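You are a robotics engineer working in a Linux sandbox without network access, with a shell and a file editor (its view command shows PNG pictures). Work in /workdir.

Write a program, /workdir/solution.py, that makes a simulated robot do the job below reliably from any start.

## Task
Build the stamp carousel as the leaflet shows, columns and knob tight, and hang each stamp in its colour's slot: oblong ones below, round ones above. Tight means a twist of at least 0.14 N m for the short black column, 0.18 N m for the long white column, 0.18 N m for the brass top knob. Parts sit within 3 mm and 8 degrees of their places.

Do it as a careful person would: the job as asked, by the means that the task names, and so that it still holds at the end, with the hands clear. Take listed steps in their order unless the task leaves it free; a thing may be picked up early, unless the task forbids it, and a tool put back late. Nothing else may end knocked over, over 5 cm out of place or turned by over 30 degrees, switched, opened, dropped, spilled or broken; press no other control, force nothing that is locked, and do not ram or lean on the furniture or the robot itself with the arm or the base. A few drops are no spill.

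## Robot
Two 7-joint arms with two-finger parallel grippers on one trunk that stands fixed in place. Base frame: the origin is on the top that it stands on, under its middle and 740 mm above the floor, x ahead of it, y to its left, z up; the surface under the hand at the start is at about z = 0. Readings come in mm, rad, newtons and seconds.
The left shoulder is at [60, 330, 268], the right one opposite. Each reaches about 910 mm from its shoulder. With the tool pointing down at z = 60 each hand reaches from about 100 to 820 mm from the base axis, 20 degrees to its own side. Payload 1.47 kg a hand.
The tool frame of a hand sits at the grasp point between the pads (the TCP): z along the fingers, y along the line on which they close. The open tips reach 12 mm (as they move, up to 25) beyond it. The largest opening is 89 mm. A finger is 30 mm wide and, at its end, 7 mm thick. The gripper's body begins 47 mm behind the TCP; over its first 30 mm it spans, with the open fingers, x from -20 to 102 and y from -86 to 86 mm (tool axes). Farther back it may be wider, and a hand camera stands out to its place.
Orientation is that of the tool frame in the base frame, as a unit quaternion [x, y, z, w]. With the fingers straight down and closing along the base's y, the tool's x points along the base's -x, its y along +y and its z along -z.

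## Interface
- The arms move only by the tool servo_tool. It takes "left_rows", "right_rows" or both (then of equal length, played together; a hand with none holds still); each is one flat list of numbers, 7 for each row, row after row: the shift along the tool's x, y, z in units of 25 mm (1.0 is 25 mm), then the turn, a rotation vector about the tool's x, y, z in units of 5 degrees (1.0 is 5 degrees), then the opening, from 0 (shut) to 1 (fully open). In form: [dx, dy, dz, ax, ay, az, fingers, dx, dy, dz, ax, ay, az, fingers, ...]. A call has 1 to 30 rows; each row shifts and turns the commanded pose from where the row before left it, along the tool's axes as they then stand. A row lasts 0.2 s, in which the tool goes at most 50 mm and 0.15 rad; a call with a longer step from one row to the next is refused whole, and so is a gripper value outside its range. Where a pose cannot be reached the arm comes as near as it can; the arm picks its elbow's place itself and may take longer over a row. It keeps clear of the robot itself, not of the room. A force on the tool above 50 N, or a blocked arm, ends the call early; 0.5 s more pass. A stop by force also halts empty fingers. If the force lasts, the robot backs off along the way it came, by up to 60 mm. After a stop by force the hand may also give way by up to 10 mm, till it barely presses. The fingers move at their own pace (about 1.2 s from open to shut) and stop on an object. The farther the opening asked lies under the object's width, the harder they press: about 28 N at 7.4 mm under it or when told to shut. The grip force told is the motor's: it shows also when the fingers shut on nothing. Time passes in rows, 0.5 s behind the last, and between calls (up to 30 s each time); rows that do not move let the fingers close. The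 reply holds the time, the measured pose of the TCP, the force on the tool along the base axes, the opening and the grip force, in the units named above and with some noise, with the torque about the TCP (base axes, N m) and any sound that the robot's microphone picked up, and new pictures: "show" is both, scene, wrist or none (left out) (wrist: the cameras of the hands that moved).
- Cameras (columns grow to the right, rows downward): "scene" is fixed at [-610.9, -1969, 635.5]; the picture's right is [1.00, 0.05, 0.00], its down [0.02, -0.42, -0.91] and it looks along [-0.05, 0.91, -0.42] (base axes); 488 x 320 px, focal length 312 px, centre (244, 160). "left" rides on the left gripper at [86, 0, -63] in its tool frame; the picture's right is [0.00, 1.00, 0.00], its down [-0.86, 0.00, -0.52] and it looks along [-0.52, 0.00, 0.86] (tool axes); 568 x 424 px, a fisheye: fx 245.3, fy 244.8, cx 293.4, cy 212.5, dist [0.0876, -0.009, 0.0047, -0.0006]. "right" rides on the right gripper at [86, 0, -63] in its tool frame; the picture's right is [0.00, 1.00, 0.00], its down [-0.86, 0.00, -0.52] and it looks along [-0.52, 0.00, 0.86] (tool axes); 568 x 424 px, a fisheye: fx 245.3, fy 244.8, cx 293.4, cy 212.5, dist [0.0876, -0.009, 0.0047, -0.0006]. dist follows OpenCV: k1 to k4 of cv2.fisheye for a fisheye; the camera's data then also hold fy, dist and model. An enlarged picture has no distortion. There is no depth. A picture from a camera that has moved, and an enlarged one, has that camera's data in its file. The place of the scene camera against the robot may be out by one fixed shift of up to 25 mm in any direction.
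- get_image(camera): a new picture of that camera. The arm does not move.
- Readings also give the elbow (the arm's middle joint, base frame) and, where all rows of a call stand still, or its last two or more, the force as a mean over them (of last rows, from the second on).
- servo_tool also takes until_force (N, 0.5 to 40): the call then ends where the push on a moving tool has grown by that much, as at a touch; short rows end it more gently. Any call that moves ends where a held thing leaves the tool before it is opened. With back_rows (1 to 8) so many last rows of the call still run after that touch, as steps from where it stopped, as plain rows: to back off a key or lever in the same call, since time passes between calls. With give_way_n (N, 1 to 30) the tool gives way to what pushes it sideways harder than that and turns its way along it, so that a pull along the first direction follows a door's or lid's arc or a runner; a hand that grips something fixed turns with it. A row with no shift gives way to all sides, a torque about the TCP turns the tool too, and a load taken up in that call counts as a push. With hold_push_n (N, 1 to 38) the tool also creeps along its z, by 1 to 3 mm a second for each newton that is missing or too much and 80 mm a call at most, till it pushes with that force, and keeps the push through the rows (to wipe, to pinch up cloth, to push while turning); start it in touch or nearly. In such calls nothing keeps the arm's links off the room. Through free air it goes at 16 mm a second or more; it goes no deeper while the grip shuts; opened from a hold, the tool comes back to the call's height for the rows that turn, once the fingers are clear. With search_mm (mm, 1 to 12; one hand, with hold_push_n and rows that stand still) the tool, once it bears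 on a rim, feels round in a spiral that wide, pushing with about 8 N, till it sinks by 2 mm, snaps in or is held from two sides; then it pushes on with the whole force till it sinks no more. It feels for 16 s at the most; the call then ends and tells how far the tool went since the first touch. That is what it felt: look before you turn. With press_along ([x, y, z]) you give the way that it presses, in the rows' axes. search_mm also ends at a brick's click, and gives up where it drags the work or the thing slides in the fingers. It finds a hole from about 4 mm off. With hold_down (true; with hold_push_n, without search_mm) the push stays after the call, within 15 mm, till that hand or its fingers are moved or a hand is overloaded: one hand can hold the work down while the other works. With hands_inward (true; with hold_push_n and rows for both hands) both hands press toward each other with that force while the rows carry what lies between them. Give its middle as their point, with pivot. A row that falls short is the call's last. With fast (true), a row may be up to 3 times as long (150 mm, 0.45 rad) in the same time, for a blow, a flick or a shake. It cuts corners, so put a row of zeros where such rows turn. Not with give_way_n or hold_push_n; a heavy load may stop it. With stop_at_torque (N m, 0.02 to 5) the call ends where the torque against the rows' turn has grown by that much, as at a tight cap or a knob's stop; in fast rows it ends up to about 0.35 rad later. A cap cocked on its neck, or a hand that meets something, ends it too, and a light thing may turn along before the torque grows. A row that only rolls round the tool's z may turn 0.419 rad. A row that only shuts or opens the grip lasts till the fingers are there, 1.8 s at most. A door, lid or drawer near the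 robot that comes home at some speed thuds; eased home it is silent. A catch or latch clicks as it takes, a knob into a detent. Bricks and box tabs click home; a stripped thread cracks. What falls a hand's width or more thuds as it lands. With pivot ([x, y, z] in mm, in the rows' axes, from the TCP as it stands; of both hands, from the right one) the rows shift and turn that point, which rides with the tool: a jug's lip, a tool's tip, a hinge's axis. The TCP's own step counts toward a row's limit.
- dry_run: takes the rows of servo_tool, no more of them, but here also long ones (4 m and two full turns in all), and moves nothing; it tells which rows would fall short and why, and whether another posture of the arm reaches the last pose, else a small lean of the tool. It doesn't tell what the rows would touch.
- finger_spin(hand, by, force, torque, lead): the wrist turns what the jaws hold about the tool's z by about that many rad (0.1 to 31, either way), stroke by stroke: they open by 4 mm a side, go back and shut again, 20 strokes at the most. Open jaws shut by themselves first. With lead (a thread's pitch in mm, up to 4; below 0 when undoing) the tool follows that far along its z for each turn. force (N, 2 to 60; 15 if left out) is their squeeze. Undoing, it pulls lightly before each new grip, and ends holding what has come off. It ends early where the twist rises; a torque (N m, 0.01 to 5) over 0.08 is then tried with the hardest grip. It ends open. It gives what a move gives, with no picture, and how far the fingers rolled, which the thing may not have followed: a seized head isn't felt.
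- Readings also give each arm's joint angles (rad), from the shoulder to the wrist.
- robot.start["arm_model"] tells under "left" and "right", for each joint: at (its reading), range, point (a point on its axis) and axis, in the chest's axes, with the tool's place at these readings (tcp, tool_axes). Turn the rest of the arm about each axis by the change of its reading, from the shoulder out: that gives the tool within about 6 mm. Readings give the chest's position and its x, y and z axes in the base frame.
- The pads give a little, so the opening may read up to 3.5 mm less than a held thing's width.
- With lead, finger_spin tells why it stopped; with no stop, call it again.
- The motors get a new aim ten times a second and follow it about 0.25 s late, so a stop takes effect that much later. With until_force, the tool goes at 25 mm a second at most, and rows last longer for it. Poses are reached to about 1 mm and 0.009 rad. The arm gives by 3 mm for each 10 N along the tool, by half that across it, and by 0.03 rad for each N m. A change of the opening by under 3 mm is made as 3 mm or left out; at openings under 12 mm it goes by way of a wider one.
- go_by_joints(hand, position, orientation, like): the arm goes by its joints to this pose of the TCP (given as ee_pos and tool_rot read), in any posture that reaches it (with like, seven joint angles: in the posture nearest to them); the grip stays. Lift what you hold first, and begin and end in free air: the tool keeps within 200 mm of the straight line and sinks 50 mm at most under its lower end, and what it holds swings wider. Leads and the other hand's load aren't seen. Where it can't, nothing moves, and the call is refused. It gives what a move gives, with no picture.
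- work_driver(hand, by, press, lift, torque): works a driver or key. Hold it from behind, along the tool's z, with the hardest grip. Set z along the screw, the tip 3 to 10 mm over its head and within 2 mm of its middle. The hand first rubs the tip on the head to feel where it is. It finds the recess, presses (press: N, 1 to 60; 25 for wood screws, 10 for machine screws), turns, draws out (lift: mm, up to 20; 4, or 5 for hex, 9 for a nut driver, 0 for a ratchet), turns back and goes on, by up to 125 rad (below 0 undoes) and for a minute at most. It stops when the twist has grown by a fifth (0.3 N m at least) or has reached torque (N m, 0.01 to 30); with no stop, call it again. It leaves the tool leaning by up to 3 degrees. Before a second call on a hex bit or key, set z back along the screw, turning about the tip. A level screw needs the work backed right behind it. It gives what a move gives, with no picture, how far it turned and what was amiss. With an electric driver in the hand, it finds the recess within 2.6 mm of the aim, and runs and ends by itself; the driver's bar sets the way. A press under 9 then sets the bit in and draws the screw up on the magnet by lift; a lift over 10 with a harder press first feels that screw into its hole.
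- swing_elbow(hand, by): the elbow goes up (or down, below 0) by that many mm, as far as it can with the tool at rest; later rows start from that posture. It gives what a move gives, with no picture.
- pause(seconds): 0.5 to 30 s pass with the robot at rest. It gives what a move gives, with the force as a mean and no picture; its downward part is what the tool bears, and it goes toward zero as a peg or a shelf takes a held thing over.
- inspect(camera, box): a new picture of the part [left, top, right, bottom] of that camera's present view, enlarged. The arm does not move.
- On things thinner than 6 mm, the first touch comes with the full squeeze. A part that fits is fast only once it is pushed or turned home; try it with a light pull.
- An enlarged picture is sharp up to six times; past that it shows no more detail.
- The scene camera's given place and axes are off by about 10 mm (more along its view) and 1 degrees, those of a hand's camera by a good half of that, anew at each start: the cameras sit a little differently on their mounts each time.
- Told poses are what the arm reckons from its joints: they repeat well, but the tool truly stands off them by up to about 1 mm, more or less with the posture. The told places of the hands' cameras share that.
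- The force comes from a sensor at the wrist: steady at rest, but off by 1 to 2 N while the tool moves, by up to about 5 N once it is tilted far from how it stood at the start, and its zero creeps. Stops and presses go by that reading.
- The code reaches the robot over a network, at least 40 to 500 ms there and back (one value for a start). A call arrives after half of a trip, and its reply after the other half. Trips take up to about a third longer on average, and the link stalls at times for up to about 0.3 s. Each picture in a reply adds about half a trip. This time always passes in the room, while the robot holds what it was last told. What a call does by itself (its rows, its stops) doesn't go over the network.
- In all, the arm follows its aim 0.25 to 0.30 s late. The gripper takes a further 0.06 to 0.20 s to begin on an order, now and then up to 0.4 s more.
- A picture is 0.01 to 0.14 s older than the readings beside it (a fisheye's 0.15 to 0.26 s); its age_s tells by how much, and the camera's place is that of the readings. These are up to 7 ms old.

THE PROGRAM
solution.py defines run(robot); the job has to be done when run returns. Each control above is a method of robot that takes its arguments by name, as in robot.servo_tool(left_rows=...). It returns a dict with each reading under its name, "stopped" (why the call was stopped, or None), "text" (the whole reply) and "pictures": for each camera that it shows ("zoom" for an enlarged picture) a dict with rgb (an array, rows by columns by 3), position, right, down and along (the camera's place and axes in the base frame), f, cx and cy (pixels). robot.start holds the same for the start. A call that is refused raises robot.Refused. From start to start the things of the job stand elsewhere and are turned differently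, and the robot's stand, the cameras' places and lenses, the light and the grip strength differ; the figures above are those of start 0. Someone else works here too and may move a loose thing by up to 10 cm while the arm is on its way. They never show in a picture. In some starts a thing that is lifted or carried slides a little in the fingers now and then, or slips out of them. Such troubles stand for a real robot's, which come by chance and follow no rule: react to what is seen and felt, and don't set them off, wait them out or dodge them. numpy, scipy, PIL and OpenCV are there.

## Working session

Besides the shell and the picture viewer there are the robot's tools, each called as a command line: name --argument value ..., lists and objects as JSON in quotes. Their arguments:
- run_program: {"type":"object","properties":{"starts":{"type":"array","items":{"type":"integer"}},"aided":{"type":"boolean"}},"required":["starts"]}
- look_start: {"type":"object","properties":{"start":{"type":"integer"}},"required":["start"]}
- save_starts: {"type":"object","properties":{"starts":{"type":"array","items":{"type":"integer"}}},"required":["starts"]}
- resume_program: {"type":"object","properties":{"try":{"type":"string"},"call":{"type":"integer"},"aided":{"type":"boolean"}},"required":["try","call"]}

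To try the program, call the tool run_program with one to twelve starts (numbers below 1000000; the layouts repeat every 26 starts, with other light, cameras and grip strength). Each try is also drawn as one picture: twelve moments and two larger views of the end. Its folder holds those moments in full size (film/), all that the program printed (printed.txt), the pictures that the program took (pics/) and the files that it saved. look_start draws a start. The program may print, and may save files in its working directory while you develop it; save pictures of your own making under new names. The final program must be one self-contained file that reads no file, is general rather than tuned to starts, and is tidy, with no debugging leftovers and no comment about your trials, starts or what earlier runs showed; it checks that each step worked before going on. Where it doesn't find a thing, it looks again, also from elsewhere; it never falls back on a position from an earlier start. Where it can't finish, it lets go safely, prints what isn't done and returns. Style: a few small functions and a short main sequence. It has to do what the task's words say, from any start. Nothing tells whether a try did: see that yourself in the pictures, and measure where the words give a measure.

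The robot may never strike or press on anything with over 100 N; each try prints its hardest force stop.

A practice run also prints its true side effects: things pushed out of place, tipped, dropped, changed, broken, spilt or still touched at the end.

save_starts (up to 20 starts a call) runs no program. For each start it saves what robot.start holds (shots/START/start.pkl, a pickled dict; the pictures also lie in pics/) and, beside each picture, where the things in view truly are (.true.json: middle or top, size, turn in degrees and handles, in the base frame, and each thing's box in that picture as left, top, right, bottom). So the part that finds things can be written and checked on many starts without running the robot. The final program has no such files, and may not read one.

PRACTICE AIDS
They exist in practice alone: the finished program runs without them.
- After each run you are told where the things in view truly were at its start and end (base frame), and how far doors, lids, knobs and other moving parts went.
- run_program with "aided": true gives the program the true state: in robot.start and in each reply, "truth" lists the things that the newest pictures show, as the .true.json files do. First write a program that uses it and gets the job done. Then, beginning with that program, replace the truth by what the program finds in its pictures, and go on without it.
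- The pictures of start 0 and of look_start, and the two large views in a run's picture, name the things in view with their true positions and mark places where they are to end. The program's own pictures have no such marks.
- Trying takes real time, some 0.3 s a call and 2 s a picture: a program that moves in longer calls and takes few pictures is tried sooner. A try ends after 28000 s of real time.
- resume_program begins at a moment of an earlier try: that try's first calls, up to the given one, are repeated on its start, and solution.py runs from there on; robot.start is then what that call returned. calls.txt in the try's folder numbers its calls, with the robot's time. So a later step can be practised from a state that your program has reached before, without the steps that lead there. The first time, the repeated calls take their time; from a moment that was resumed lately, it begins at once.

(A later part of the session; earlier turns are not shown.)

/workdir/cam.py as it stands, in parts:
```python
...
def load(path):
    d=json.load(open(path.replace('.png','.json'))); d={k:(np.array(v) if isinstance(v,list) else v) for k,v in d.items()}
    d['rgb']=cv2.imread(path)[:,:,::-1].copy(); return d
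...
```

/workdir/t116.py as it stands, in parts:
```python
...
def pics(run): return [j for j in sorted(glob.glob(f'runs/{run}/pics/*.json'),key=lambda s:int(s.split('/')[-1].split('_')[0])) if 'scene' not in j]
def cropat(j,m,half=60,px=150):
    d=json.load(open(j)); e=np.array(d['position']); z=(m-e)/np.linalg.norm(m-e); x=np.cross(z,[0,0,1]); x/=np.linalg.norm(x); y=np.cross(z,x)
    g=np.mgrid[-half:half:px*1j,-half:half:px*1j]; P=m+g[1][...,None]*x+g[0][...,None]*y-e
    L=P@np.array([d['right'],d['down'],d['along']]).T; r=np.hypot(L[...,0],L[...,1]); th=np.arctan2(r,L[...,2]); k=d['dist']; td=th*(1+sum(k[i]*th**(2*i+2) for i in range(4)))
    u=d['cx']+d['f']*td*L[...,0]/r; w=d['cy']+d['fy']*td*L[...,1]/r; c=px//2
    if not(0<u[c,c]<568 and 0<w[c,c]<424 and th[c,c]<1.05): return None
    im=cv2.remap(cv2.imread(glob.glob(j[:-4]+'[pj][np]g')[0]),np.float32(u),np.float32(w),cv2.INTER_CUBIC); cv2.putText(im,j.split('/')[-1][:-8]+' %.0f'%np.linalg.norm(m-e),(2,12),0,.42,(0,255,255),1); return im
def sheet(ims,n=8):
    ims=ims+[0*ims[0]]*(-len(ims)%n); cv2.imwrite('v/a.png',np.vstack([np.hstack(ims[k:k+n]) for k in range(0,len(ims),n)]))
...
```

run_program --starts '[438,447,448,449,453,456,463,464,467,468,472,473]'

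```text
start 438: the program ran to its end; ended at 1589 s after 762 calls; force stops 0; side effects: none; picture: runs/082_start438/film.png
truly, at the start (base frame, mm): large slotted disc middle [241.0, 359.0, 8.0], turned -99.0 degrees; red oblong stamp middle [307.0, -228.0, 33.0], turned -78.0 degrees; orange oblong stamp middle [233.0, 193.0, 33.0], turned -24.0 degrees; yellow oblong stamp middle [224.0, -415.0, 33.0], turned 139.0 degrees; green oblong stamp middle [408.0, -192.0, 33.0], turned 175.0 degrees; teal oblong stamp middle [418.0, 32.0, 33.0], turned 18.0 degrees; blue oblong stamp middle [106.0, 8.0, 33.0], turned -17.0 degrees; purple oblong stamp middle [230.0, -353.0, 33.0], turned -3.0 degrees; black oblong stamp middle [295.0, -99.0, 33.0], turned -103.0 degrees; small slotted disc middle [512.0, 453.0, 8.0], turned -106.0 degrees; red round stamp middle [121.0, -67.0, 33.0], turned 116.0 degrees; green round stamp middle [103.0, -230.0, 33.0], turned -80.0 degrees; yellow round stamp middle [242.0, -278.0, 33.0], turned -20.0 degrees; blue round stamp middle [296.0, -367.0, 33.0], turned -116.0 degrees; black round stamp middle [300.0, -299.0, 33.0], turned 13.0 degrees; short black column middle [377.0, -129.0, 13.0], turned 16.0 degrees
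truly, at the end (base frame, mm): large slotted disc middle [268.0, 62.0, 94.0], turned -90.0 degrees; red oblong stamp middle [268.0, -13.0, 79.0], turned -2.0 degrees; orange oblong stamp middle [320.0, 9.0, 79.0], turned 45.0 degrees; yellow oblong stamp middle [343.0, 62.0, 79.0], turned 95.0 degrees; green oblong stamp middle [319.0, 115.0, 79.0], turned 135.0 degrees; purple oblong stamp middle [194.0, 61.0, 79.0], turned -90.0 degrees; black oblong stamp middle [216.0, 9.0, 79.0], turned -45.0 degrees; small slotted disc middle [268.0, 62.0, 184.0], turned -87.0 degrees; red round stamp middle [270.0, 12.0, 169.0], turned -47.0 degrees; white round stamp middle [311.0, 40.0, 169.0], turned -16.0 degrees; green round stamp middle [308.0, 89.0, 169.0], turned -114.0 degrees; blue round stamp middle [224.0, 84.0, 169.0], turned 62.0 degrees; black round stamp middle [227.0, 34.0, 169.0], turned -170.0 degrees; short black column middle [268.0, 62.0, 67.0], turned -176.0 degrees; long white column middle [268.0, 62.0, 151.0], turned 150.0 degrees; brass top knob middle [268.0, 62.0, 207.0], turned -33.0 degrees
truly, parts that move: first tall cupboard door turns from 0 (shut) to 90 (open) degrees: 0 at the start, 0 to 0 on the way, 0 at the end
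Trying again: the large disc slipped out of the fingers.
The carousel is built and all stamps hang in their slots.

start 447: the program ran to its end; ended at 2429 s after 1071 calls; force stops 0; side effects: none; picture: runs/082_start447/film.png
truly, at the start (base frame, mm): large slotted disc middle [1.0, 523.0, 8.0], turned 69.0 degrees; red oblong stamp middle [150.0, -271.0, 33.0], turned -6.0 degrees; orange oblong stamp middle [222.0, -110.0, 33.0], turned 150.0 degrees; yellow oblong stamp middle [230.0, -226.0, 33.0], turned -119.0 degrees; green oblong stamp middle [125.0, -178.0, 33.0], turned -130.0 degrees; teal oblong stamp middle [305.0, 91.0, 33.0], turned -69.0 degrees; blue oblong stamp middle [-32.0, -118.0, 33.0], turned -39.0 degrees; purple oblong stamp middle [45.0, 165.0, 33.0], turned -81.0 degrees; black oblong stamp middle [277.0, -56.0, 33.0], turned -176.0 degrees; small slotted disc middle [330.0, 519.0, 8.0], turned -44.0 degrees; red round stamp middle [106.0, 45.0, 33.0], turned -15.0 degrees; white round stamp middle [358.0, -163.0, 33.0], turned -59.0 degrees; green round stamp middle [286.0, -331.0, 33.0], turned 168.0 degrees; yellow round stamp middle [217.0, -8.0, 33.0], turned -126.0 degrees; blue round stamp middle [168.0, -45.0, 33.0], turned -95.0 degrees; black round stamp middle [105.0, -96.0, 33.0], turned 45.0 degrees
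truly, at the end (base frame, mm): large slotted disc middle [181.0, 139.0, 94.0], turned -92.0 degrees; red oblong stamp middle [178.0, 65.0, 79.0], turned -3.0 degrees; orange oblong stamp middle [232.0, 85.0, 79.0], turned 40.0 degrees; yellow oblong stamp middle [256.0, 135.0, 79.0], turned 88.0 degrees; green oblong stamp middle [236.0, 189.0, 79.0], turned 131.0 degrees; blue oblong stamp middle [131.0, 194.0, 79.0], turned -134.0 degrees; purple oblong stamp middle [107.0, 143.0, 79.0], turned -95.0 degrees; black oblong stamp middle [126.0, 90.0, 79.0], turned -48.0 degrees; small slotted disc middle [182.0, 139.0, 184.0], turned -91.0 degrees; red round stamp middle [180.0, 90.0, 169.0], turned -118.0 degrees; white round stamp middle [224.0, 113.0, 169.0], turned -104.0 degrees; green round stamp middle [225.0, 163.0, 169.0], turned -57.0 degrees; yellow round stamp middle [182.0, 188.0, 169.0], turned 41.0 degrees; blue round stamp middle [140.0, 165.0, 169.0], turned 140.0 degrees; black round stamp middle [139.0, 115.0, 169.0], turned 145.0 degrees; short black column middle [182.0, 139.0, 67.0], turned -109.0 degrees
Trying again: the short black column slipped out of the fingers.
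Trying again: the large disc is not where it was.
Trying again: the long white column slipped out of the fingers.
Trying again: the long white column slipped out of the fingers.
Trying again: there is no free way for the right arm.
Trying again: there is no free way for the right arm.
Trying again: there is no free way for the right arm.
The carousel is built and all stamps hang in their slots.

start 448: the program ran to its end; ended at 1962 s after 835 calls; force stops 0; side effects: none; picture: runs/082_start448/film.png
truly, at the start (base frame, mm): large slotted disc middle [274.0, 339.0, 8.0], turned -109.0 degrees; red oblong stamp middle [385.0, -110.0, 33.0], turned -168.0 degrees; orange oblong stamp middle [426.0, -229.0, 33.0], turned -83.0 degrees; yellow oblong stamp middle [127.0, -88.0, 33.0], turned 14.0 degrees; green oblong stamp middle [368.0, -189.0, 33.0], turned 61.0 degrees; teal oblong stamp middle [469.0, -80.0, 33.0], turned -73.0 degrees; blue oblong stamp middle [314.0, -352.0, 33.0], turned -30.0 degrees; purple oblong stamp middle [195.0, -176.0, 33.0], turned -89.0 degrees; black oblong stamp middle [406.0, -313.0, 33.0], turned -95.0 degrees; small slotted disc middle [560.0, 346.0, 8.0], turned 94.0 degrees; red round stamp middle [299.0, -415.0, 33.0], turned 87.0 degrees; white round stamp middle [293.0, -296.0, 33.0], turned -9.0 degrees; green round stamp middle [497.0, -396.0, 33.0], turned -51.0 degrees; yellow round stamp middle [425.0, -386.0, 33.0], turned 41.0 degrees; blue round stamp middle [216.0, -320.0, 33.0], turned 35.0 degrees; black round stamp middle [242.0, -135.0, 33.0], turned 56.0 degrees
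truly, at the end (base frame, mm): large slotted disc middle [318.0, 12.0, 94.0], turned -91.0 degrees; red oblong stamp middle [317.0, -62.0, 79.0], turned 0.0 degrees; orange oblong stamp middle [369.0, -42.0, 79.0], turned 44.0 degrees; yellow oblong stamp middle [392.0, 10.0, 79.0], turned 89.0 degrees; green oblong stamp middle [371.0, 63.0, 79.0], turned 134.0 degrees; teal oblong stamp middle [318.0, 86.0, 79.0], turned 179.0 degrees; blue oblong stamp middle [266.0, 65.0, 79.0], turned -135.0 degrees; purple oblong stamp middle [244.0, 14.0, 79.0], turned -93.0 degrees; black oblong stamp middle [264.0, -39.0, 79.0], turned -47.0 degrees; small slotted disc middle [318.0, 13.0, 184.0], turned -92.0 degrees; red round stamp middle [317.0, -37.0, 169.0], turned 15.0 degrees; white round stamp middle [360.0, -13.0, 169.0], turned -33.0 degrees; green round stamp middle [361.0, 36.0, 169.0], turned -14.0 degrees; yellow round stamp middle [320.0, 62.0, 169.0], turned 152.0 degrees; blue round stamp middle [276.0, 38.0, 169.0], turned -100.0 degrees; black round stamp middle [274.0, -10.0, 169.0], turned -80.0 degrees
truly, parts that move: first tall cupboard door turns from 0 (shut) to 90 (open) degrees: 0 at the start, 0 to 0 on the way, 0 at the end
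The carousel is built and all stamps hang in their slots.

start 449: the program ran to its end; ended at 1919 s after 873 calls; force stops 0; side effects: none; picture: runs/082_start449/film.png
truly, at the start (base frame, mm): large slotted disc middle [257.0, 354.0, 8.0], turned 84.0 degrees; red oblong stamp middle [430.0, -187.0, 33.0], turned -13.0 degrees; orange oblong stamp middle [194.0, 87.0, 33.0], turned 25.0 degrees; yellow oblong stamp middle [246.0, -180.0, 33.0], turned -168.0 degrees; green oblong stamp middle [167.0, -26.0, 33.0], turned 60.0 degrees; teal oblong stamp middle [407.0, -381.0, 33.0], turned 60.0 degrees; blue oblong stamp middle [122.0, -171.0, 33.0], turned -80.0 degrees; purple oblong stamp middle [213.0, -99.0, 33.0], turned -13.0 degrees; black oblong stamp middle [421.0, -468.0, 33.0], turned -19.0 degrees; small slotted disc middle [535.0, 352.0, 8.0], turned -98.0 degrees; red round stamp middle [340.0, -368.0, 33.0], turned 26.0 degrees; white round stamp middle [192.0, -433.0, 33.0], turned -32.0 degrees; green round stamp middle [268.0, -273.0, 33.0], turned 70.0 degrees; yellow round stamp middle [468.0, -72.0, 33.0], turned -145.0 degrees; blue round stamp middle [199.0, -255.0, 33.0], turned -146.0 degrees; black round stamp middle [429.0, -319.0, 33.0], turned 55.0 degrees
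truly, at the end (base frame, mm): large slotted disc middle [318.0, 12.0, 94.0], turned -90.0 degrees; red oblong stamp middle [318.0, -62.0, 79.0], turned 0.0 degrees; orange oblong stamp middle [371.0, -40.0, 79.0], turned 45.0 degrees; yellow oblong stamp middle [392.0, 12.0, 79.0], turned 88.0 degrees; green oblong stamp middle [370.0, 65.0, 79.0], turned 133.0 degrees; teal oblong stamp middle [318.0, 87.0, 79.0], turned 180.0 degrees; blue oblong stamp middle [266.0, 65.0, 79.0], turned -135.0 degrees; purple oblong stamp middle [244.0, 13.0, 79.0], turned -91.0 degrees; black oblong stamp middle [265.0, -39.0, 79.0], turned -47.0 degrees; small slotted disc middle [317.0, 13.0, 184.0], turned -86.0 degrees; red round stamp middle [321.0, -36.0, 169.0], turned -52.0 degrees; white round stamp middle [361.0, -9.0, 169.0], turned -155.0 degrees; green round stamp middle [359.0, 40.0, 169.0], turned -171.0 degrees; yellow round stamp middle [314.0, 62.0, 169.0], turned -82.0 degrees; blue round stamp middle [273.0, 34.0, 169.0], turned -50.0 degrees; black round stamp middle [276.0, -15.0, 169.0], turned 54.0 degrees
truly, parts that move: first tall cupboard door turns from 0 (shut) to 90 (open) degrees: 0 at the start, 0 to 0 on the way, 0 at the end
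Trying again: the small disc is not where it was.
Trying again: the black round stamp slipped out of the fingers.
The carousel is built and all stamps hang in their slots.

start 453: the program ran to its end; ended at 1817 s after 769 calls; force stops 0; side effects: none; picture: runs/082_start453/film.png
truly, at the start (base frame, mm): large slotted disc middle [265.0, 384.0, 8.0], turned -172.0 degrees; red oblong stamp middle [367.0, 25.0, 33.0], turned 117.0 degrees; orange oblong stamp middle [394.0, 192.0, 33.0], turned -97.0 degrees; yellow oblong stamp middle [388.0, 101.0, 33.0], turned -164.0 degrees; green oblong stamp middle [413.0, -116.0, 33.0], turned -71.0 degrees; teal oblong stamp middle [270.0, -111.0, 33.0], turned -140.0 degrees; blue oblong stamp middle [143.0, 140.0, 33.0], turned -102.0 degrees; purple oblong stamp middle [63.0, 236.0, 33.0], turned -176.0 degrees; black oblong stamp middle [98.0, 58.0, 33.0], turned 173.0 degrees; small slotted disc middle [318.0, 635.0, 8.0], turned 51.0 degrees; red round stamp middle [195.0, -153.0, 33.0], turned -90.0 degrees; white round stamp middle [196.0, -356.0, 33.0], turned -30.0 degrees; green round stamp middle [299.0, -31.0, 33.0], turned -56.0 degrees; yellow round stamp middle [201.0, -264.0, 33.0], turned -141.0 degrees; blue round stamp middle [438.0, 42.0, 33.0], turned 67.0 degrees; black round stamp middle [359.0, -263.0, 33.0], turned 80.0 degrees
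truly, at the end (base frame, mm): large slotted disc middle [268.0, 162.0, 94.0], turned -90.0 degrees; red oblong stamp middle [268.0, 88.0, 79.0], turned 1.0 degrees; orange oblong stamp middle [321.0, 110.0, 79.0], turned 45.0 degrees; yellow oblong stamp middle [342.0, 164.0, 79.0], turned 89.0 degrees; green oblong stamp middle [320.0, 215.0, 79.0], turned 135.0 degrees; teal oblong stamp middle [267.0, 236.0, 79.0], turned -179.0 degrees; blue oblong stamp middle [216.0, 215.0, 79.0], turned -134.0 degrees; purple oblong stamp middle [194.0, 161.0, 79.0], turned -89.0 degrees; black oblong stamp middle [215.0, 110.0, 79.0], turned -44.0 degrees; small slotted disc middle [267.0, 162.0, 184.0], turned -90.0 degrees; red round stamp middle [268.0, 113.0, 169.0], turned -105.0 degrees; white round stamp middle [310.0, 138.0, 169.0], turned -80.0 degrees; green round stamp middle [310.0, 187.0, 169.0], turned -61.0 degrees; yellow round stamp middle [267.0, 211.0, 169.0], turned 25.0 degrees; blue round stamp middle [225.0, 187.0, 169.0], turned -77.0 degrees; black round stamp middle [224.0, 138.0, 169.0], turned -54.0 degrees
The carousel is built and all stamps hang in their slots.

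start 456: the program ran to its end; ended at 1772 s after 778 calls; force stops 0; side effects: none; picture: runs/082_start456/film.png
truly, at the start (base frame, mm): large slotted disc middle [224.0, 395.0, 8.0], turned 90.0 degrees; red oblong stamp middle [90.0, -438.0, 33.0], turned -9.0 degrees; orange oblong stamp middle [386.0, -164.0, 33.0], turned -76.0 degrees; yellow oblong stamp middle [329.0, -126.0, 33.0], turned 0.0 degrees; green oblong stamp middle [320.0, 127.0, 33.0], turned 110.0 degrees; teal oblong stamp middle [95.0, -21.0, 33.0], turned -34.0 degrees; blue oblong stamp middle [224.0, -365.0, 33.0], turned -115.0 degrees; purple oblong stamp middle [469.0, -168.0, 33.0], turned -151.0 degrees; black oblong stamp middle [531.0, -321.0, 33.0], turned 76.0 degrees; small slotted disc middle [577.0, 378.0, 8.0], turned 146.0 degrees; red round stamp middle [439.0, -386.0, 33.0], turned -90.0 degrees; white round stamp middle [205.0, -293.0, 33.0], turned 47.0 degrees; green round stamp middle [310.0, -356.0, 33.0], turned 99.0 degrees; yellow round stamp middle [116.0, -104.0, 33.0], turned -124.0 degrees; blue round stamp middle [367.0, -379.0, 33.0], turned -11.0 degrees; black round stamp middle [291.0, -241.0, 33.0], turned -164.0 degrees
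truly, at the end (base frame, mm): large slotted disc middle [318.0, 11.0, 94.0], turned -92.0 degrees; red oblong stamp middle [315.0, -63.0, 79.0], turned -4.0 degrees; orange oblong stamp middle [368.0, -44.0, 79.0], turned 40.0 degrees; yellow oblong stamp middle [393.0, 8.0, 79.0], turned 86.0 degrees; green oblong stamp middle [372.0, 62.0, 79.0], turned 132.0 degrees; teal oblong stamp middle [321.0, 86.0, 79.0], turned 179.0 degrees; blue oblong stamp middle [269.0, 67.0, 79.0], turned -139.0 degrees; purple oblong stamp middle [244.0, 15.0, 79.0], turned -93.0 degrees; black oblong stamp middle [263.0, -38.0, 79.0], turned -48.0 degrees; small slotted disc middle [318.0, 11.0, 184.0], turned -94.0 degrees; red round stamp middle [314.0, -37.0, 169.0], turned -175.0 degrees; white round stamp middle [359.0, -15.0, 169.0], turned -31.0 degrees; green round stamp middle [361.0, 33.0, 169.0], turned 145.0 degrees; yellow round stamp middle [321.0, 61.0, 169.0], turned 31.0 degrees; blue round stamp middle [277.0, 39.0, 169.0], turned 159.0 degrees; black round stamp middle [274.0, -11.0, 169.0], turned -11.0 degrees
truly, parts that move: first tall cupboard door turns from 0 (shut) to 90 (open) degrees: 0 at the start, 0 to 0 on the way, 0 at the end
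The carousel is built and all stamps hang in their slots.

start 463: the program ran to its end; ended at 1773 s after 812 calls; force stops 0; side effects: none; picture: runs/082_start463/film.png
truly, at the start (base frame, mm): large slotted disc middle [253.0, 398.0, 8.0], turned -80.0 degrees; red oblong stamp middle [170.0, -176.0, 33.0], turned -68.0 degrees; orange oblong stamp middle [86.0, -160.0, 33.0], turned 31.0 degrees; yellow oblong stamp middle [324.0, -4.0, 33.0], turned 47.0 degrees; green oblong stamp middle [5.0, -229.0, 33.0], turned 46.0 degrees; teal oblong stamp middle [130.0, 66.0, 33.0], turned 141.0 degrees; blue oblong stamp middle [396.0, 187.0, 33.0], turned 125.0 degrees; purple oblong stamp middle [258.0, -243.0, 33.0], turned 24.0 degrees; black oblong stamp middle [519.0, -134.0, 33.0], turned -48.0 degrees; small slotted disc middle [541.0, 619.0, 8.0], turned 27.0 degrees; red round stamp middle [450.0, -23.0, 33.0], turned 70.0 degrees; white round stamp middle [394.0, 37.0, 33.0], turned -103.0 degrees; green round stamp middle [402.0, -180.0, 33.0], turned 148.0 degrees; yellow round stamp middle [377.0, -88.0, 33.0], turned -124.0 degrees; blue round stamp middle [243.0, 5.0, 33.0], turned -21.0 degrees; black round stamp middle [70.0, 49.0, 33.0], turned 92.0 degrees
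truly, at the end (base frame, mm): large slotted disc middle [268.0, 162.0, 94.0], turned -90.0 degrees; red oblong stamp middle [269.0, 88.0, 79.0], turned -3.0 degrees; orange oblong stamp middle [321.0, 110.0, 79.0], turned 41.0 degrees; yellow oblong stamp middle [342.0, 162.0, 79.0], turned 90.0 degrees; green oblong stamp middle [322.0, 215.0, 79.0], turned 133.0 degrees; teal oblong stamp middle [269.0, 237.0, 79.0], turned -180.0 degrees; blue oblong stamp middle [214.0, 214.0, 79.0], turned -140.0 degrees; purple oblong stamp middle [194.0, 162.0, 79.0], turned -91.0 degrees; black oblong stamp middle [216.0, 110.0, 79.0], turned -44.0 degrees; small slotted disc middle [267.0, 162.0, 184.0], turned -91.0 degrees; red round stamp middle [267.0, 113.0, 169.0], turned -89.0 degrees; white round stamp middle [310.0, 138.0, 169.0], turned -78.0 degrees; green round stamp middle [311.0, 186.0, 169.0], turned 168.0 degrees; yellow round stamp middle [269.0, 211.0, 169.0], turned -56.0 degrees; blue round stamp middle [225.0, 187.0, 169.0], turned -154.0 degrees; black round stamp middle [224.0, 138.0, 169.0], turned -92.0 degrees
Trying again: the short black column slipped out of the fingers.
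The carousel is built and all stamps hang in their slots.

start 464: the program ran to its end; ended at 2009 s after 1028 calls; force stops 0; side effects: none; picture: runs/082_start464/film.png
truly, at the start (base frame, mm): large slotted disc middle [241.0, 359.0, 8.0], turned -99.0 degrees; red oblong stamp middle [307.0, -228.0, 33.0], turned -78.0 degrees; orange oblong stamp middle [233.0, 193.0, 33.0], turned -24.0 degrees; yellow oblong stamp middle [224.0, -415.0, 33.0], turned 139.0 degrees; green oblong stamp middle [408.0, -192.0, 33.0], turned 175.0 degrees; teal oblong stamp middle [418.0, 32.0, 33.0], turned 18.0 degrees; blue oblong stamp middle [106.0, 8.0, 33.0], turned -17.0 degrees; purple oblong stamp middle [230.0, -353.0, 33.0], turned -3.0 degrees; black oblong stamp middle [295.0, -99.0, 33.0], turned -103.0 degrees; small slotted disc middle [512.0, 453.0, 8.0], turned -106.0 degrees; red round stamp middle [121.0, -67.0, 33.0], turned 116.0 degrees; white round stamp middle [37.0, -78.0, 33.0], turned 77.0 degrees; green round stamp middle [103.0, -230.0, 33.0], turned -80.0 degrees; yellow round stamp middle [242.0, -278.0, 33.0], turned -20.0 degrees; blue round stamp middle [296.0, -367.0, 33.0], turned -116.0 degrees; black round stamp middle [300.0, -299.0, 33.0], turned 13.0 degrees
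truly, at the end (base frame, mm): large slotted disc middle [267.0, 62.0, 94.0], turned -89.0 degrees; red oblong stamp middle [269.0, -13.0, 79.0], turned 4.0 degrees; orange oblong stamp middle [321.0, 10.0, 79.0], turned 47.0 degrees; yellow oblong stamp middle [341.0, 62.0, 79.0], turned 93.0 degrees; green oblong stamp middle [319.0, 115.0, 79.0], turned 136.0 degrees; teal oblong stamp middle [267.0, 136.0, 79.0], turned -180.0 degrees; blue oblong stamp middle [214.0, 113.0, 79.0], turned -132.0 degrees; purple oblong stamp middle [193.0, 61.0, 79.0], turned -89.0 degrees; black oblong stamp middle [215.0, 9.0, 79.0], turned -44.0 degrees; small slotted disc middle [268.0, 63.0, 184.0], turned -83.0 degrees; red round stamp middle [121.0, -67.0, 33.0], turned 116.0 degrees; white round stamp middle [37.0, -78.0, 33.0], turned 77.0 degrees; green round stamp middle [103.0, -230.0, 33.0], turned -80.0 degrees; yellow round stamp middle [242.0, -278.0, 33.0], turned -20.0 degrees; blue round stamp middle [296.0, -367.0, 33.0], turned -116.0 degrees; black round stamp middle [300.0, -299.0, 33.0], turned 13.0 degrees
truly, parts that move: first tall cupboard door turns from 0 (shut) to 90 (open) degrees: 0 at the start, 0 to 0 on the way, 0 at the end
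nob is not where it was.
Trying again: the brass knob is not where it was.
Trying again: the brass knob is not where it was.
Trying again: the brass knob is not where it was.
Trying again: the brass knob is not where it was.
Trying again: the brass knob is not where it was.
Trying again: no hand gets at the brass knob.
Trying again: the brass knob is not where it was.
Trying again: the brass knob is not where it was.
Trying again: the brass knob is not where it was.
Trying again: the brass knob is not where it was.
Trying again: the brass knob is not where it was.
Trying again: the brass knob is not where it was.
Trying again: the brass knob is not where it was.
Trying again: the brass knob is not where it was.
Trying again: no hand gets at the brass knob.
Trying again: the brass knob is not where it was.
Trying again: the brass knob is not where it was.
Trying again: the brass knob is not where it was.
Trying again: the brass knob is not where it was.
Trying again: the brass knob is not where it was.
Trying again: the brass knob is not where it was.
Trying again: the brass knob is not where it was.
Trying again: the brass knob is not where it was.
Trying again: the brass knob is not where it was.
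Trying again: the brass knob is not where it was.
Trying again: the brass knob is not where it was.
Trying again: the brass knob is not where it was.
Trying again: the brass knob is not where it was.
Trying again: no hand gets at the brass knob.
Trying again: the brass knob is not where it was.
Trying again: the brass knob is not where it was.
Trying again: the brass knob is not where it was.
Trying again: the brass knob is not where it was.
Trying again: the brass knob is not where it was.
Trying again: the brass knob is not where it was.
Trying again: the left arm has taken another posture.
Trying again: the brass knob is not where it was.
Trying again: the brass knob is not where it was.
Trying again: the brass knob is not where it was.
Trying again: the brass knob is not where it was.
Trying again: the brass knob is not where it was.
Trying again: the brass knob is not where it was.
Trying again: the brass knob is not where it was.
Trying again: the brass knob is not where it was.
Trying again: the brass knob is not where it was.
Trying again: the brass knob is not where it was.
Trying again: the brass knob is not where it was.
Not done: brass knob, red round stamp, white round stamp, green round stamp, yellow round stamp, blue round stamp, black round stamp

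start 467: the program ran to its end; ended at 1602 s after 786 calls; force stops 0; side effects: none; picture: runs/082_start467/film.png
truly, at the start (base frame, mm): large slotted disc middle [308.0, 397.0, 8.0], turned 179.0 degrees; red oblong stamp middle [528.0, -108.0, 33.0], turned 10.0 degrees; orange oblong stamp middle [120.0, 201.0, 33.0], turned 37.0 degrees; yellow oblong stamp middle [364.0, -80.0, 33.0], turned 164.0 degrees; green oblong stamp middle [195.0, 172.0, 33.0], turned 36.0 degrees; teal oblong stamp middle [74.0, 57.0, 33.0], turned 129.0 degrees; blue oblong stamp middle [178.0, -110.0, 33.0], turned -29.0 degrees; purple oblong stamp middle [464.0, 17.0, 33.0], turned 126.0 degrees; black oblong stamp middle [340.0, -258.0, 33.0], turned 52.0 degrees; small slotted disc middle [588.0, 479.0, 8.0], turned 107.0 degrees; red round stamp middle [516.0, -193.0, 33.0], turned -119.0 degrees; white round stamp middle [259.0, -256.0, 33.0], turned 45.0 degrees; green round stamp middle [287.0, -107.0, 33.0], turned -20.0 degrees; yellow round stamp middle [443.0, -116.0, 33.0], turned -66.0 degrees; blue round stamp middle [306.0, -358.0, 33.0], turned 43.0 degrees; black round stamp middle [323.0, -15.0, 33.0], turned -57.0 degrees
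truly, at the end (base frame, mm): large slotted disc middle [318.0, 111.0, 94.0], turned -90.0 degrees; red oblong stamp middle [317.0, 37.0, 79.0], turned -2.0 degrees; orange oblong stamp middle [369.0, 58.0, 79.0], turned 46.0 degrees; yellow oblong stamp middle [392.0, 112.0, 79.0], turned 90.0 degrees; teal oblong stamp middle [319.0, 186.0, 79.0], turned -179.0 degrees; blue oblong stamp middle [265.0, 163.0, 79.0], turned -135.0 degrees; purple oblong stamp middle [244.0, 112.0, 79.0], turned -90.0 degrees; black oblong stamp middle [265.0, 60.0, 79.0], turned -45.0 degrees; small slotted disc middle [317.0, 112.0, 184.0], turned -87.0 degrees; red round stamp middle [320.0, 62.0, 169.0], turned 138.0 degrees; white round stamp middle [361.0, 90.0, 169.0], turned 105.0 degrees; green round stamp middle [358.0, 138.0, 169.0], turned -16.0 degrees; yellow round stamp middle [314.0, 160.0, 169.0], turned 9.0 degrees; blue round stamp middle [273.0, 133.0, 169.0], turned -1.0 degrees; black round stamp middle [276.0, 85.0, 169.0], turned 77.0 degrees; short black column middle [318.0, 112.0, 67.0], turned 150.0 degrees
Trying again: the blue round stamp slipped out of the fingers.
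The carousel is built and all stamps hang in their slots.

start 468: the program ran to its end; ended at 1622 s after 760 calls; force stops 0; side effects: none; picture: runs/082_start468/film.png
truly, at the start (base frame, mm): large slotted disc middle [194.0, 517.0, 8.0], turned -128.0 degrees; red oblong stamp middle [79.0, 60.0, 33.0], turned -107.0 degrees; orange oblong stamp middle [349.0, -295.0, 33.0], turned -59.0 degrees; yellow oblong stamp middle [367.0, -161.0, 33.0], turned 12.0 degrees; green oblong stamp middle [427.0, 137.0, 33.0], turned 111.0 degrees; teal oblong stamp middle [129.0, -18.0, 33.0], turned 89.0 degrees; blue oblong stamp middle [422.0, -30.0, 33.0], turned 171.0 degrees; purple oblong stamp middle [484.0, 156.0, 33.0], turned 71.0 degrees; black oblong stamp middle [360.0, -6.0, 33.0], turned 145.0 degrees; small slotted disc middle [516.0, 570.0, 8.0], turned -177.0 degrees; red round stamp middle [418.0, 49.0, 33.0], turned 71.0 degrees; white round stamp middle [451.0, -136.0, 33.0], turned 93.0 degrees; green round stamp middle [254.0, -218.0, 33.0], turned 131.0 degrees; blue round stamp middle [139.0, 100.0, 33.0], turned 73.0 degrees; black round stamp middle [238.0, -161.0, 33.0], turned -39.0 degrees; short black column middle [479.0, 285.0, 13.0], turned 100.0 degrees
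truly, at the end (base frame, mm): large slotted disc middle [319.0, 162.0, 94.0], turned -90.0 degrees; red oblong stamp middle [319.0, 88.0, 79.0], turned 0.0 degrees; orange oblong stamp middle [371.0, 108.0, 79.0], turned 43.0 degrees; yellow oblong stamp middle [393.0, 161.0, 79.0], turned 88.0 degrees; green oblong stamp middle [372.0, 213.0, 79.0], turned 132.0 degrees; purple oblong stamp middle [244.0, 163.0, 79.0], turned -90.0 degrees; black oblong stamp middle [265.0, 110.0, 79.0], turned -47.0 degrees; small slotted disc middle [318.0, 161.0, 184.0], turned -92.0 degrees; red round stamp middle [318.0, 113.0, 169.0], turned 17.0 degrees; white round stamp middle [360.0, 136.0, 169.0], turned 34.0 degrees; green round stamp middle [362.0, 185.0, 169.0], turned -112.0 degrees; blue round stamp middle [276.0, 188.0, 169.0], turned -70.0 degrees; black round stamp middle [275.0, 139.0, 169.0], turned 161.0 degrees; short black column middle [318.0, 162.0, 67.0], turned 132.0 degrees; long white column middle [318.0, 162.0, 151.0], turned 96.0 degrees; brass top knob middle [318.0, 162.0, 207.0], turned -172.0 degrees
truly, parts that move: first tall cupboard door turns from 0 (shut) to 90 (open) degrees: 0 at the start, 0 to 0 on the way, 0 at the end
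Trying again: the black round stamp slipped out of the fingers.
The carousel is built and all stamps hang in their slots.

start 472: the program ran to its end; ended at 1692 s after 765 calls; force stops 0; side effects: none; picture: runs/082_start472/film.png
truly, at the start (base frame, mm): large slotted disc middle [251.0, 469.0, 8.0], turned 33.0 degrees; red oblong stamp middle [336.0, -18.0, 33.0], turned 150.0 degrees; orange oblong stamp middle [124.0, 100.0, 33.0], turned -27.0 degrees; yellow oblong stamp middle [432.0, 184.0, 33.0], turned 121.0 degrees; green oblong stamp middle [166.0, -276.0, 33.0], turned 121.0 degrees; teal oblong stamp middle [403.0, -347.0, 33.0], turned -168.0 degrees; blue oblong stamp middle [263.0, 3.0, 33.0], turned -4.0 degrees; purple oblong stamp middle [249.0, -167.0, 33.0], turned 143.0 degrees; black oblong stamp middle [478.0, -219.0, 33.0], turned 23.0 degrees; small slotted disc middle [589.0, 523.0, 8.0], turned 108.0 degrees; red round stamp middle [398.0, -116.0, 33.0], turned -141.0 degrees; white round stamp middle [464.0, -59.0, 33.0], turned 96.0 degrees; green round stamp middle [53.0, -125.0, 33.0], turned -87.0 degrees; yellow round stamp middle [389.0, -182.0, 33.0], turned -129.0 degrees; blue round stamp middle [447.0, 68.0, 33.0], turned -79.0 degrees; black round stamp middle [312.0, -177.0, 33.0], turned 9.0 degrees
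truly, at the end (base frame, mm): large slotted disc middle [318.0, 111.0, 94.0], turned -90.0 degrees; red oblong stamp middle [318.0, 37.0, 79.0], turned 0.0 degrees; orange oblong stamp middle [370.0, 58.0, 79.0], turned 46.0 degrees; yellow oblong stamp middle [391.0, 112.0, 79.0], turned 90.0 degrees; green oblong stamp middle [370.0, 163.0, 79.0], turned 134.0 degrees; teal oblong stamp middle [317.0, 185.0, 79.0], turned -179.0 degrees; blue oblong stamp middle [265.0, 164.0, 79.0], turned -136.0 degrees; purple oblong stamp middle [243.0, 111.0, 79.0], turned -90.0 degrees; black oblong stamp middle [265.0, 59.0, 79.0], turned -45.0 degrees; small slotted disc middle [318.0, 111.0, 184.0], turned -84.0 degrees; red round stamp middle [324.0, 63.0, 169.0], turned 104.0 degrees; white round stamp middle [363.0, 92.0, 169.0], turned 54.0 degrees; green round stamp middle [358.0, 141.0, 169.0], turned 85.0 degrees; yellow round stamp middle [313.0, 160.0, 169.0], turned -42.0 degrees; blue round stamp middle [273.0, 131.0, 169.0], turned 143.0 degrees; black round stamp middle [278.0, 83.0, 169.0], turned 162.0 degrees
truly, parts that move: first tall cupboard door turns from 0 (shut) to 90 (open) degrees: 0 at the start, 0 to 0 on the way, 0 at the end
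Trying again: there is no free way for the left arm.
The carousel is built and all stamps hang in their slots.

start 473: the program ran to its end; ended at 2126 s after 906 calls; force stops 0; side effects: none; picture: runs/082_start473/film.png
truly, at the start (base frame, mm): large slotted disc middle [1.0, 523.0, 8.0], turned 69.0 degrees; red oblong stamp middle [150.0, -271.0, 33.0], turned -6.0 degrees; orange oblong stamp middle [222.0, -110.0, 33.0], turned 150.0 degrees; yellow oblong stamp middle [230.0, -226.0, 33.0], turned -119.0 degrees; green oblong stamp middle [125.0, -178.0, 33.0], turned -130.0 degrees; teal oblong stamp middle [305.0, 91.0, 33.0], turned -69.0 degrees; blue oblong stamp middle [-32.0, -118.0, 33.0], turned -39.0 degrees; purple oblong stamp middle [45.0, 165.0, 33.0], turned -81.0 degrees; black oblong stamp middle [277.0, -56.0, 33.0], turned -176.0 degrees; small slotted disc middle [330.0, 519.0, 8.0], turned -44.0 degrees; red round stamp middle [106.0, 45.0, 33.0], turned -15.0 degrees; white round stamp middle [358.0, -163.0, 33.0], turned -59.0 degrees; green round stamp middle [286.0, -331.0, 33.0], turned 168.0 degrees; yellow round stamp middle [217.0, -8.0, 33.0], turned -126.0 degrees; blue round stamp middle [168.0, -45.0, 33.0], turned -95.0 degrees; black round stamp middle [105.0, -96.0, 33.0], turned 45.0 degrees
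truly, at the end (base frame, mm): large slotted disc middle [185.0, 142.0, 94.0], turned -87.0 degrees; red oblong stamp middle [190.0, 68.0, 79.0], turned 3.0 degrees; orange oblong stamp middle [240.0, 92.0, 79.0], turned 48.0 degrees; yellow oblong stamp middle [260.0, 145.0, 79.0], turned 93.0 degrees; green oblong stamp middle [235.0, 196.0, 79.0], turned 138.0 degrees; blue oblong stamp middle [129.0, 192.0, 79.0], turned -134.0 degrees; purple oblong stamp middle [110.0, 138.0, 79.0], turned -87.0 degrees; black oblong stamp middle [135.0, 87.0, 79.0], turned -42.0 degrees; small slotted disc middle [184.0, 141.0, 184.0], turned -85.0 degrees; red round stamp middle [190.0, 92.0, 169.0], turned -110.0 degrees; white round stamp middle [229.0, 121.0, 169.0], turned -97.0 degrees; green round stamp middle [225.0, 169.0, 169.0], turned -36.0 degrees; yellow round stamp middle [180.0, 191.0, 169.0], turned -170.0 degrees; blue round stamp middle [140.0, 162.0, 169.0], turned 134.0 degrees; black round stamp middle [144.0, 112.0, 169.0], turned 151.0 degrees; short black column middle [185.0, 141.0, 67.0], turned -153.0 degrees
Trying again: there is no free way for the right arm.
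Trying again: there is no free way for the right arm.
Trying again: there is no free way for the right arm.
Trying again: the brass knob is not where it was.
Trying again: the right arm has taken another posture.
Trying again: there is no free way for the right arm.
The carousel is built and all stamps hang in their slots.
```

```bash
cd /workdir; cmp solution.py final_082.py; uniq -c runs/082_start464/printed.txt | head -8 | cut -c1-100; cat > t122.py <<'E'
from t116 import *
J=pics('082_start464'); P=[]
for j in J:
    d=json.load(open(j)); e=np.array(d['position']); r,dn,a=[np.array(d[k]) for k in('right','down','along')]; x=-.856*dn-.516*a; z=-.516*dn+.856*a; P.append((e-86*x+63*z,z))
k0=next(k for k in range(len(J)-1,0,-1) if np.hypot(*(P[k][0][:2]-[268,62]))<8 and 170<P[k][0][2]<215)
for k in range(k0+4,k0+22): print(J[k].split('/')[-1][:-8],P[k][0].round().astype(int),'%.2f'%P[k][1][2],end='; ')
m=P[k0+5][0]*[1,1,0]+[0,0,15]
print('\nearlier',[(J[k].split('/')[-1][:-8],P[k][0].round().tolist()) for k in range(k0) if np.linalg.norm(P[k][0]-m)<110])
sheet([im for j in J[k0+5:k0+40] if (im:=cropat(j,m,45,160)) is not None][:24])
E
python3 t122.py
```

```text
      1 Trying again: the brass knob slipped out of the fingers.
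      3 Trying again: the brass knob is not where it was.
      1 Trying again: the left arm has taken another posture.
     13 Trying again: the brass knob is not where it was.
      1 Trying again: no hand gets at the brass knob.
      8 Trying again: the brass knob is not where it was.
      1 Trying again: no hand gets at the brass knob.
     13 Trying again: the brass knob is not where it was.
537_l [268  65 319] -1.00; 541_l [426 209 109] -1.00; 545_l [426 209  35] -1.00; 552_l [426 209 215] -1.00; 555_l [426 209 215] -1.00; 558_l [426 209 214] -1.00; 561_l [426 209 215] -1.00; 567_l [432 175 106] -0.97; 575_l [403 193  71] -0.50; 579_l [443 176  45] -0.50; 587_l [433 176 106] -0.97; 599_l [404 193  71] -0.50; 603_l [444 177  46] -0.50; 610_l [432 176 106] -0.97; 616_l [404 193  71] -0.50; 620_l [443 177  45] -0.50; 628_l [431 170 105] -0.97; 636_l [403 193  71] -0.50; 
earlier []
```

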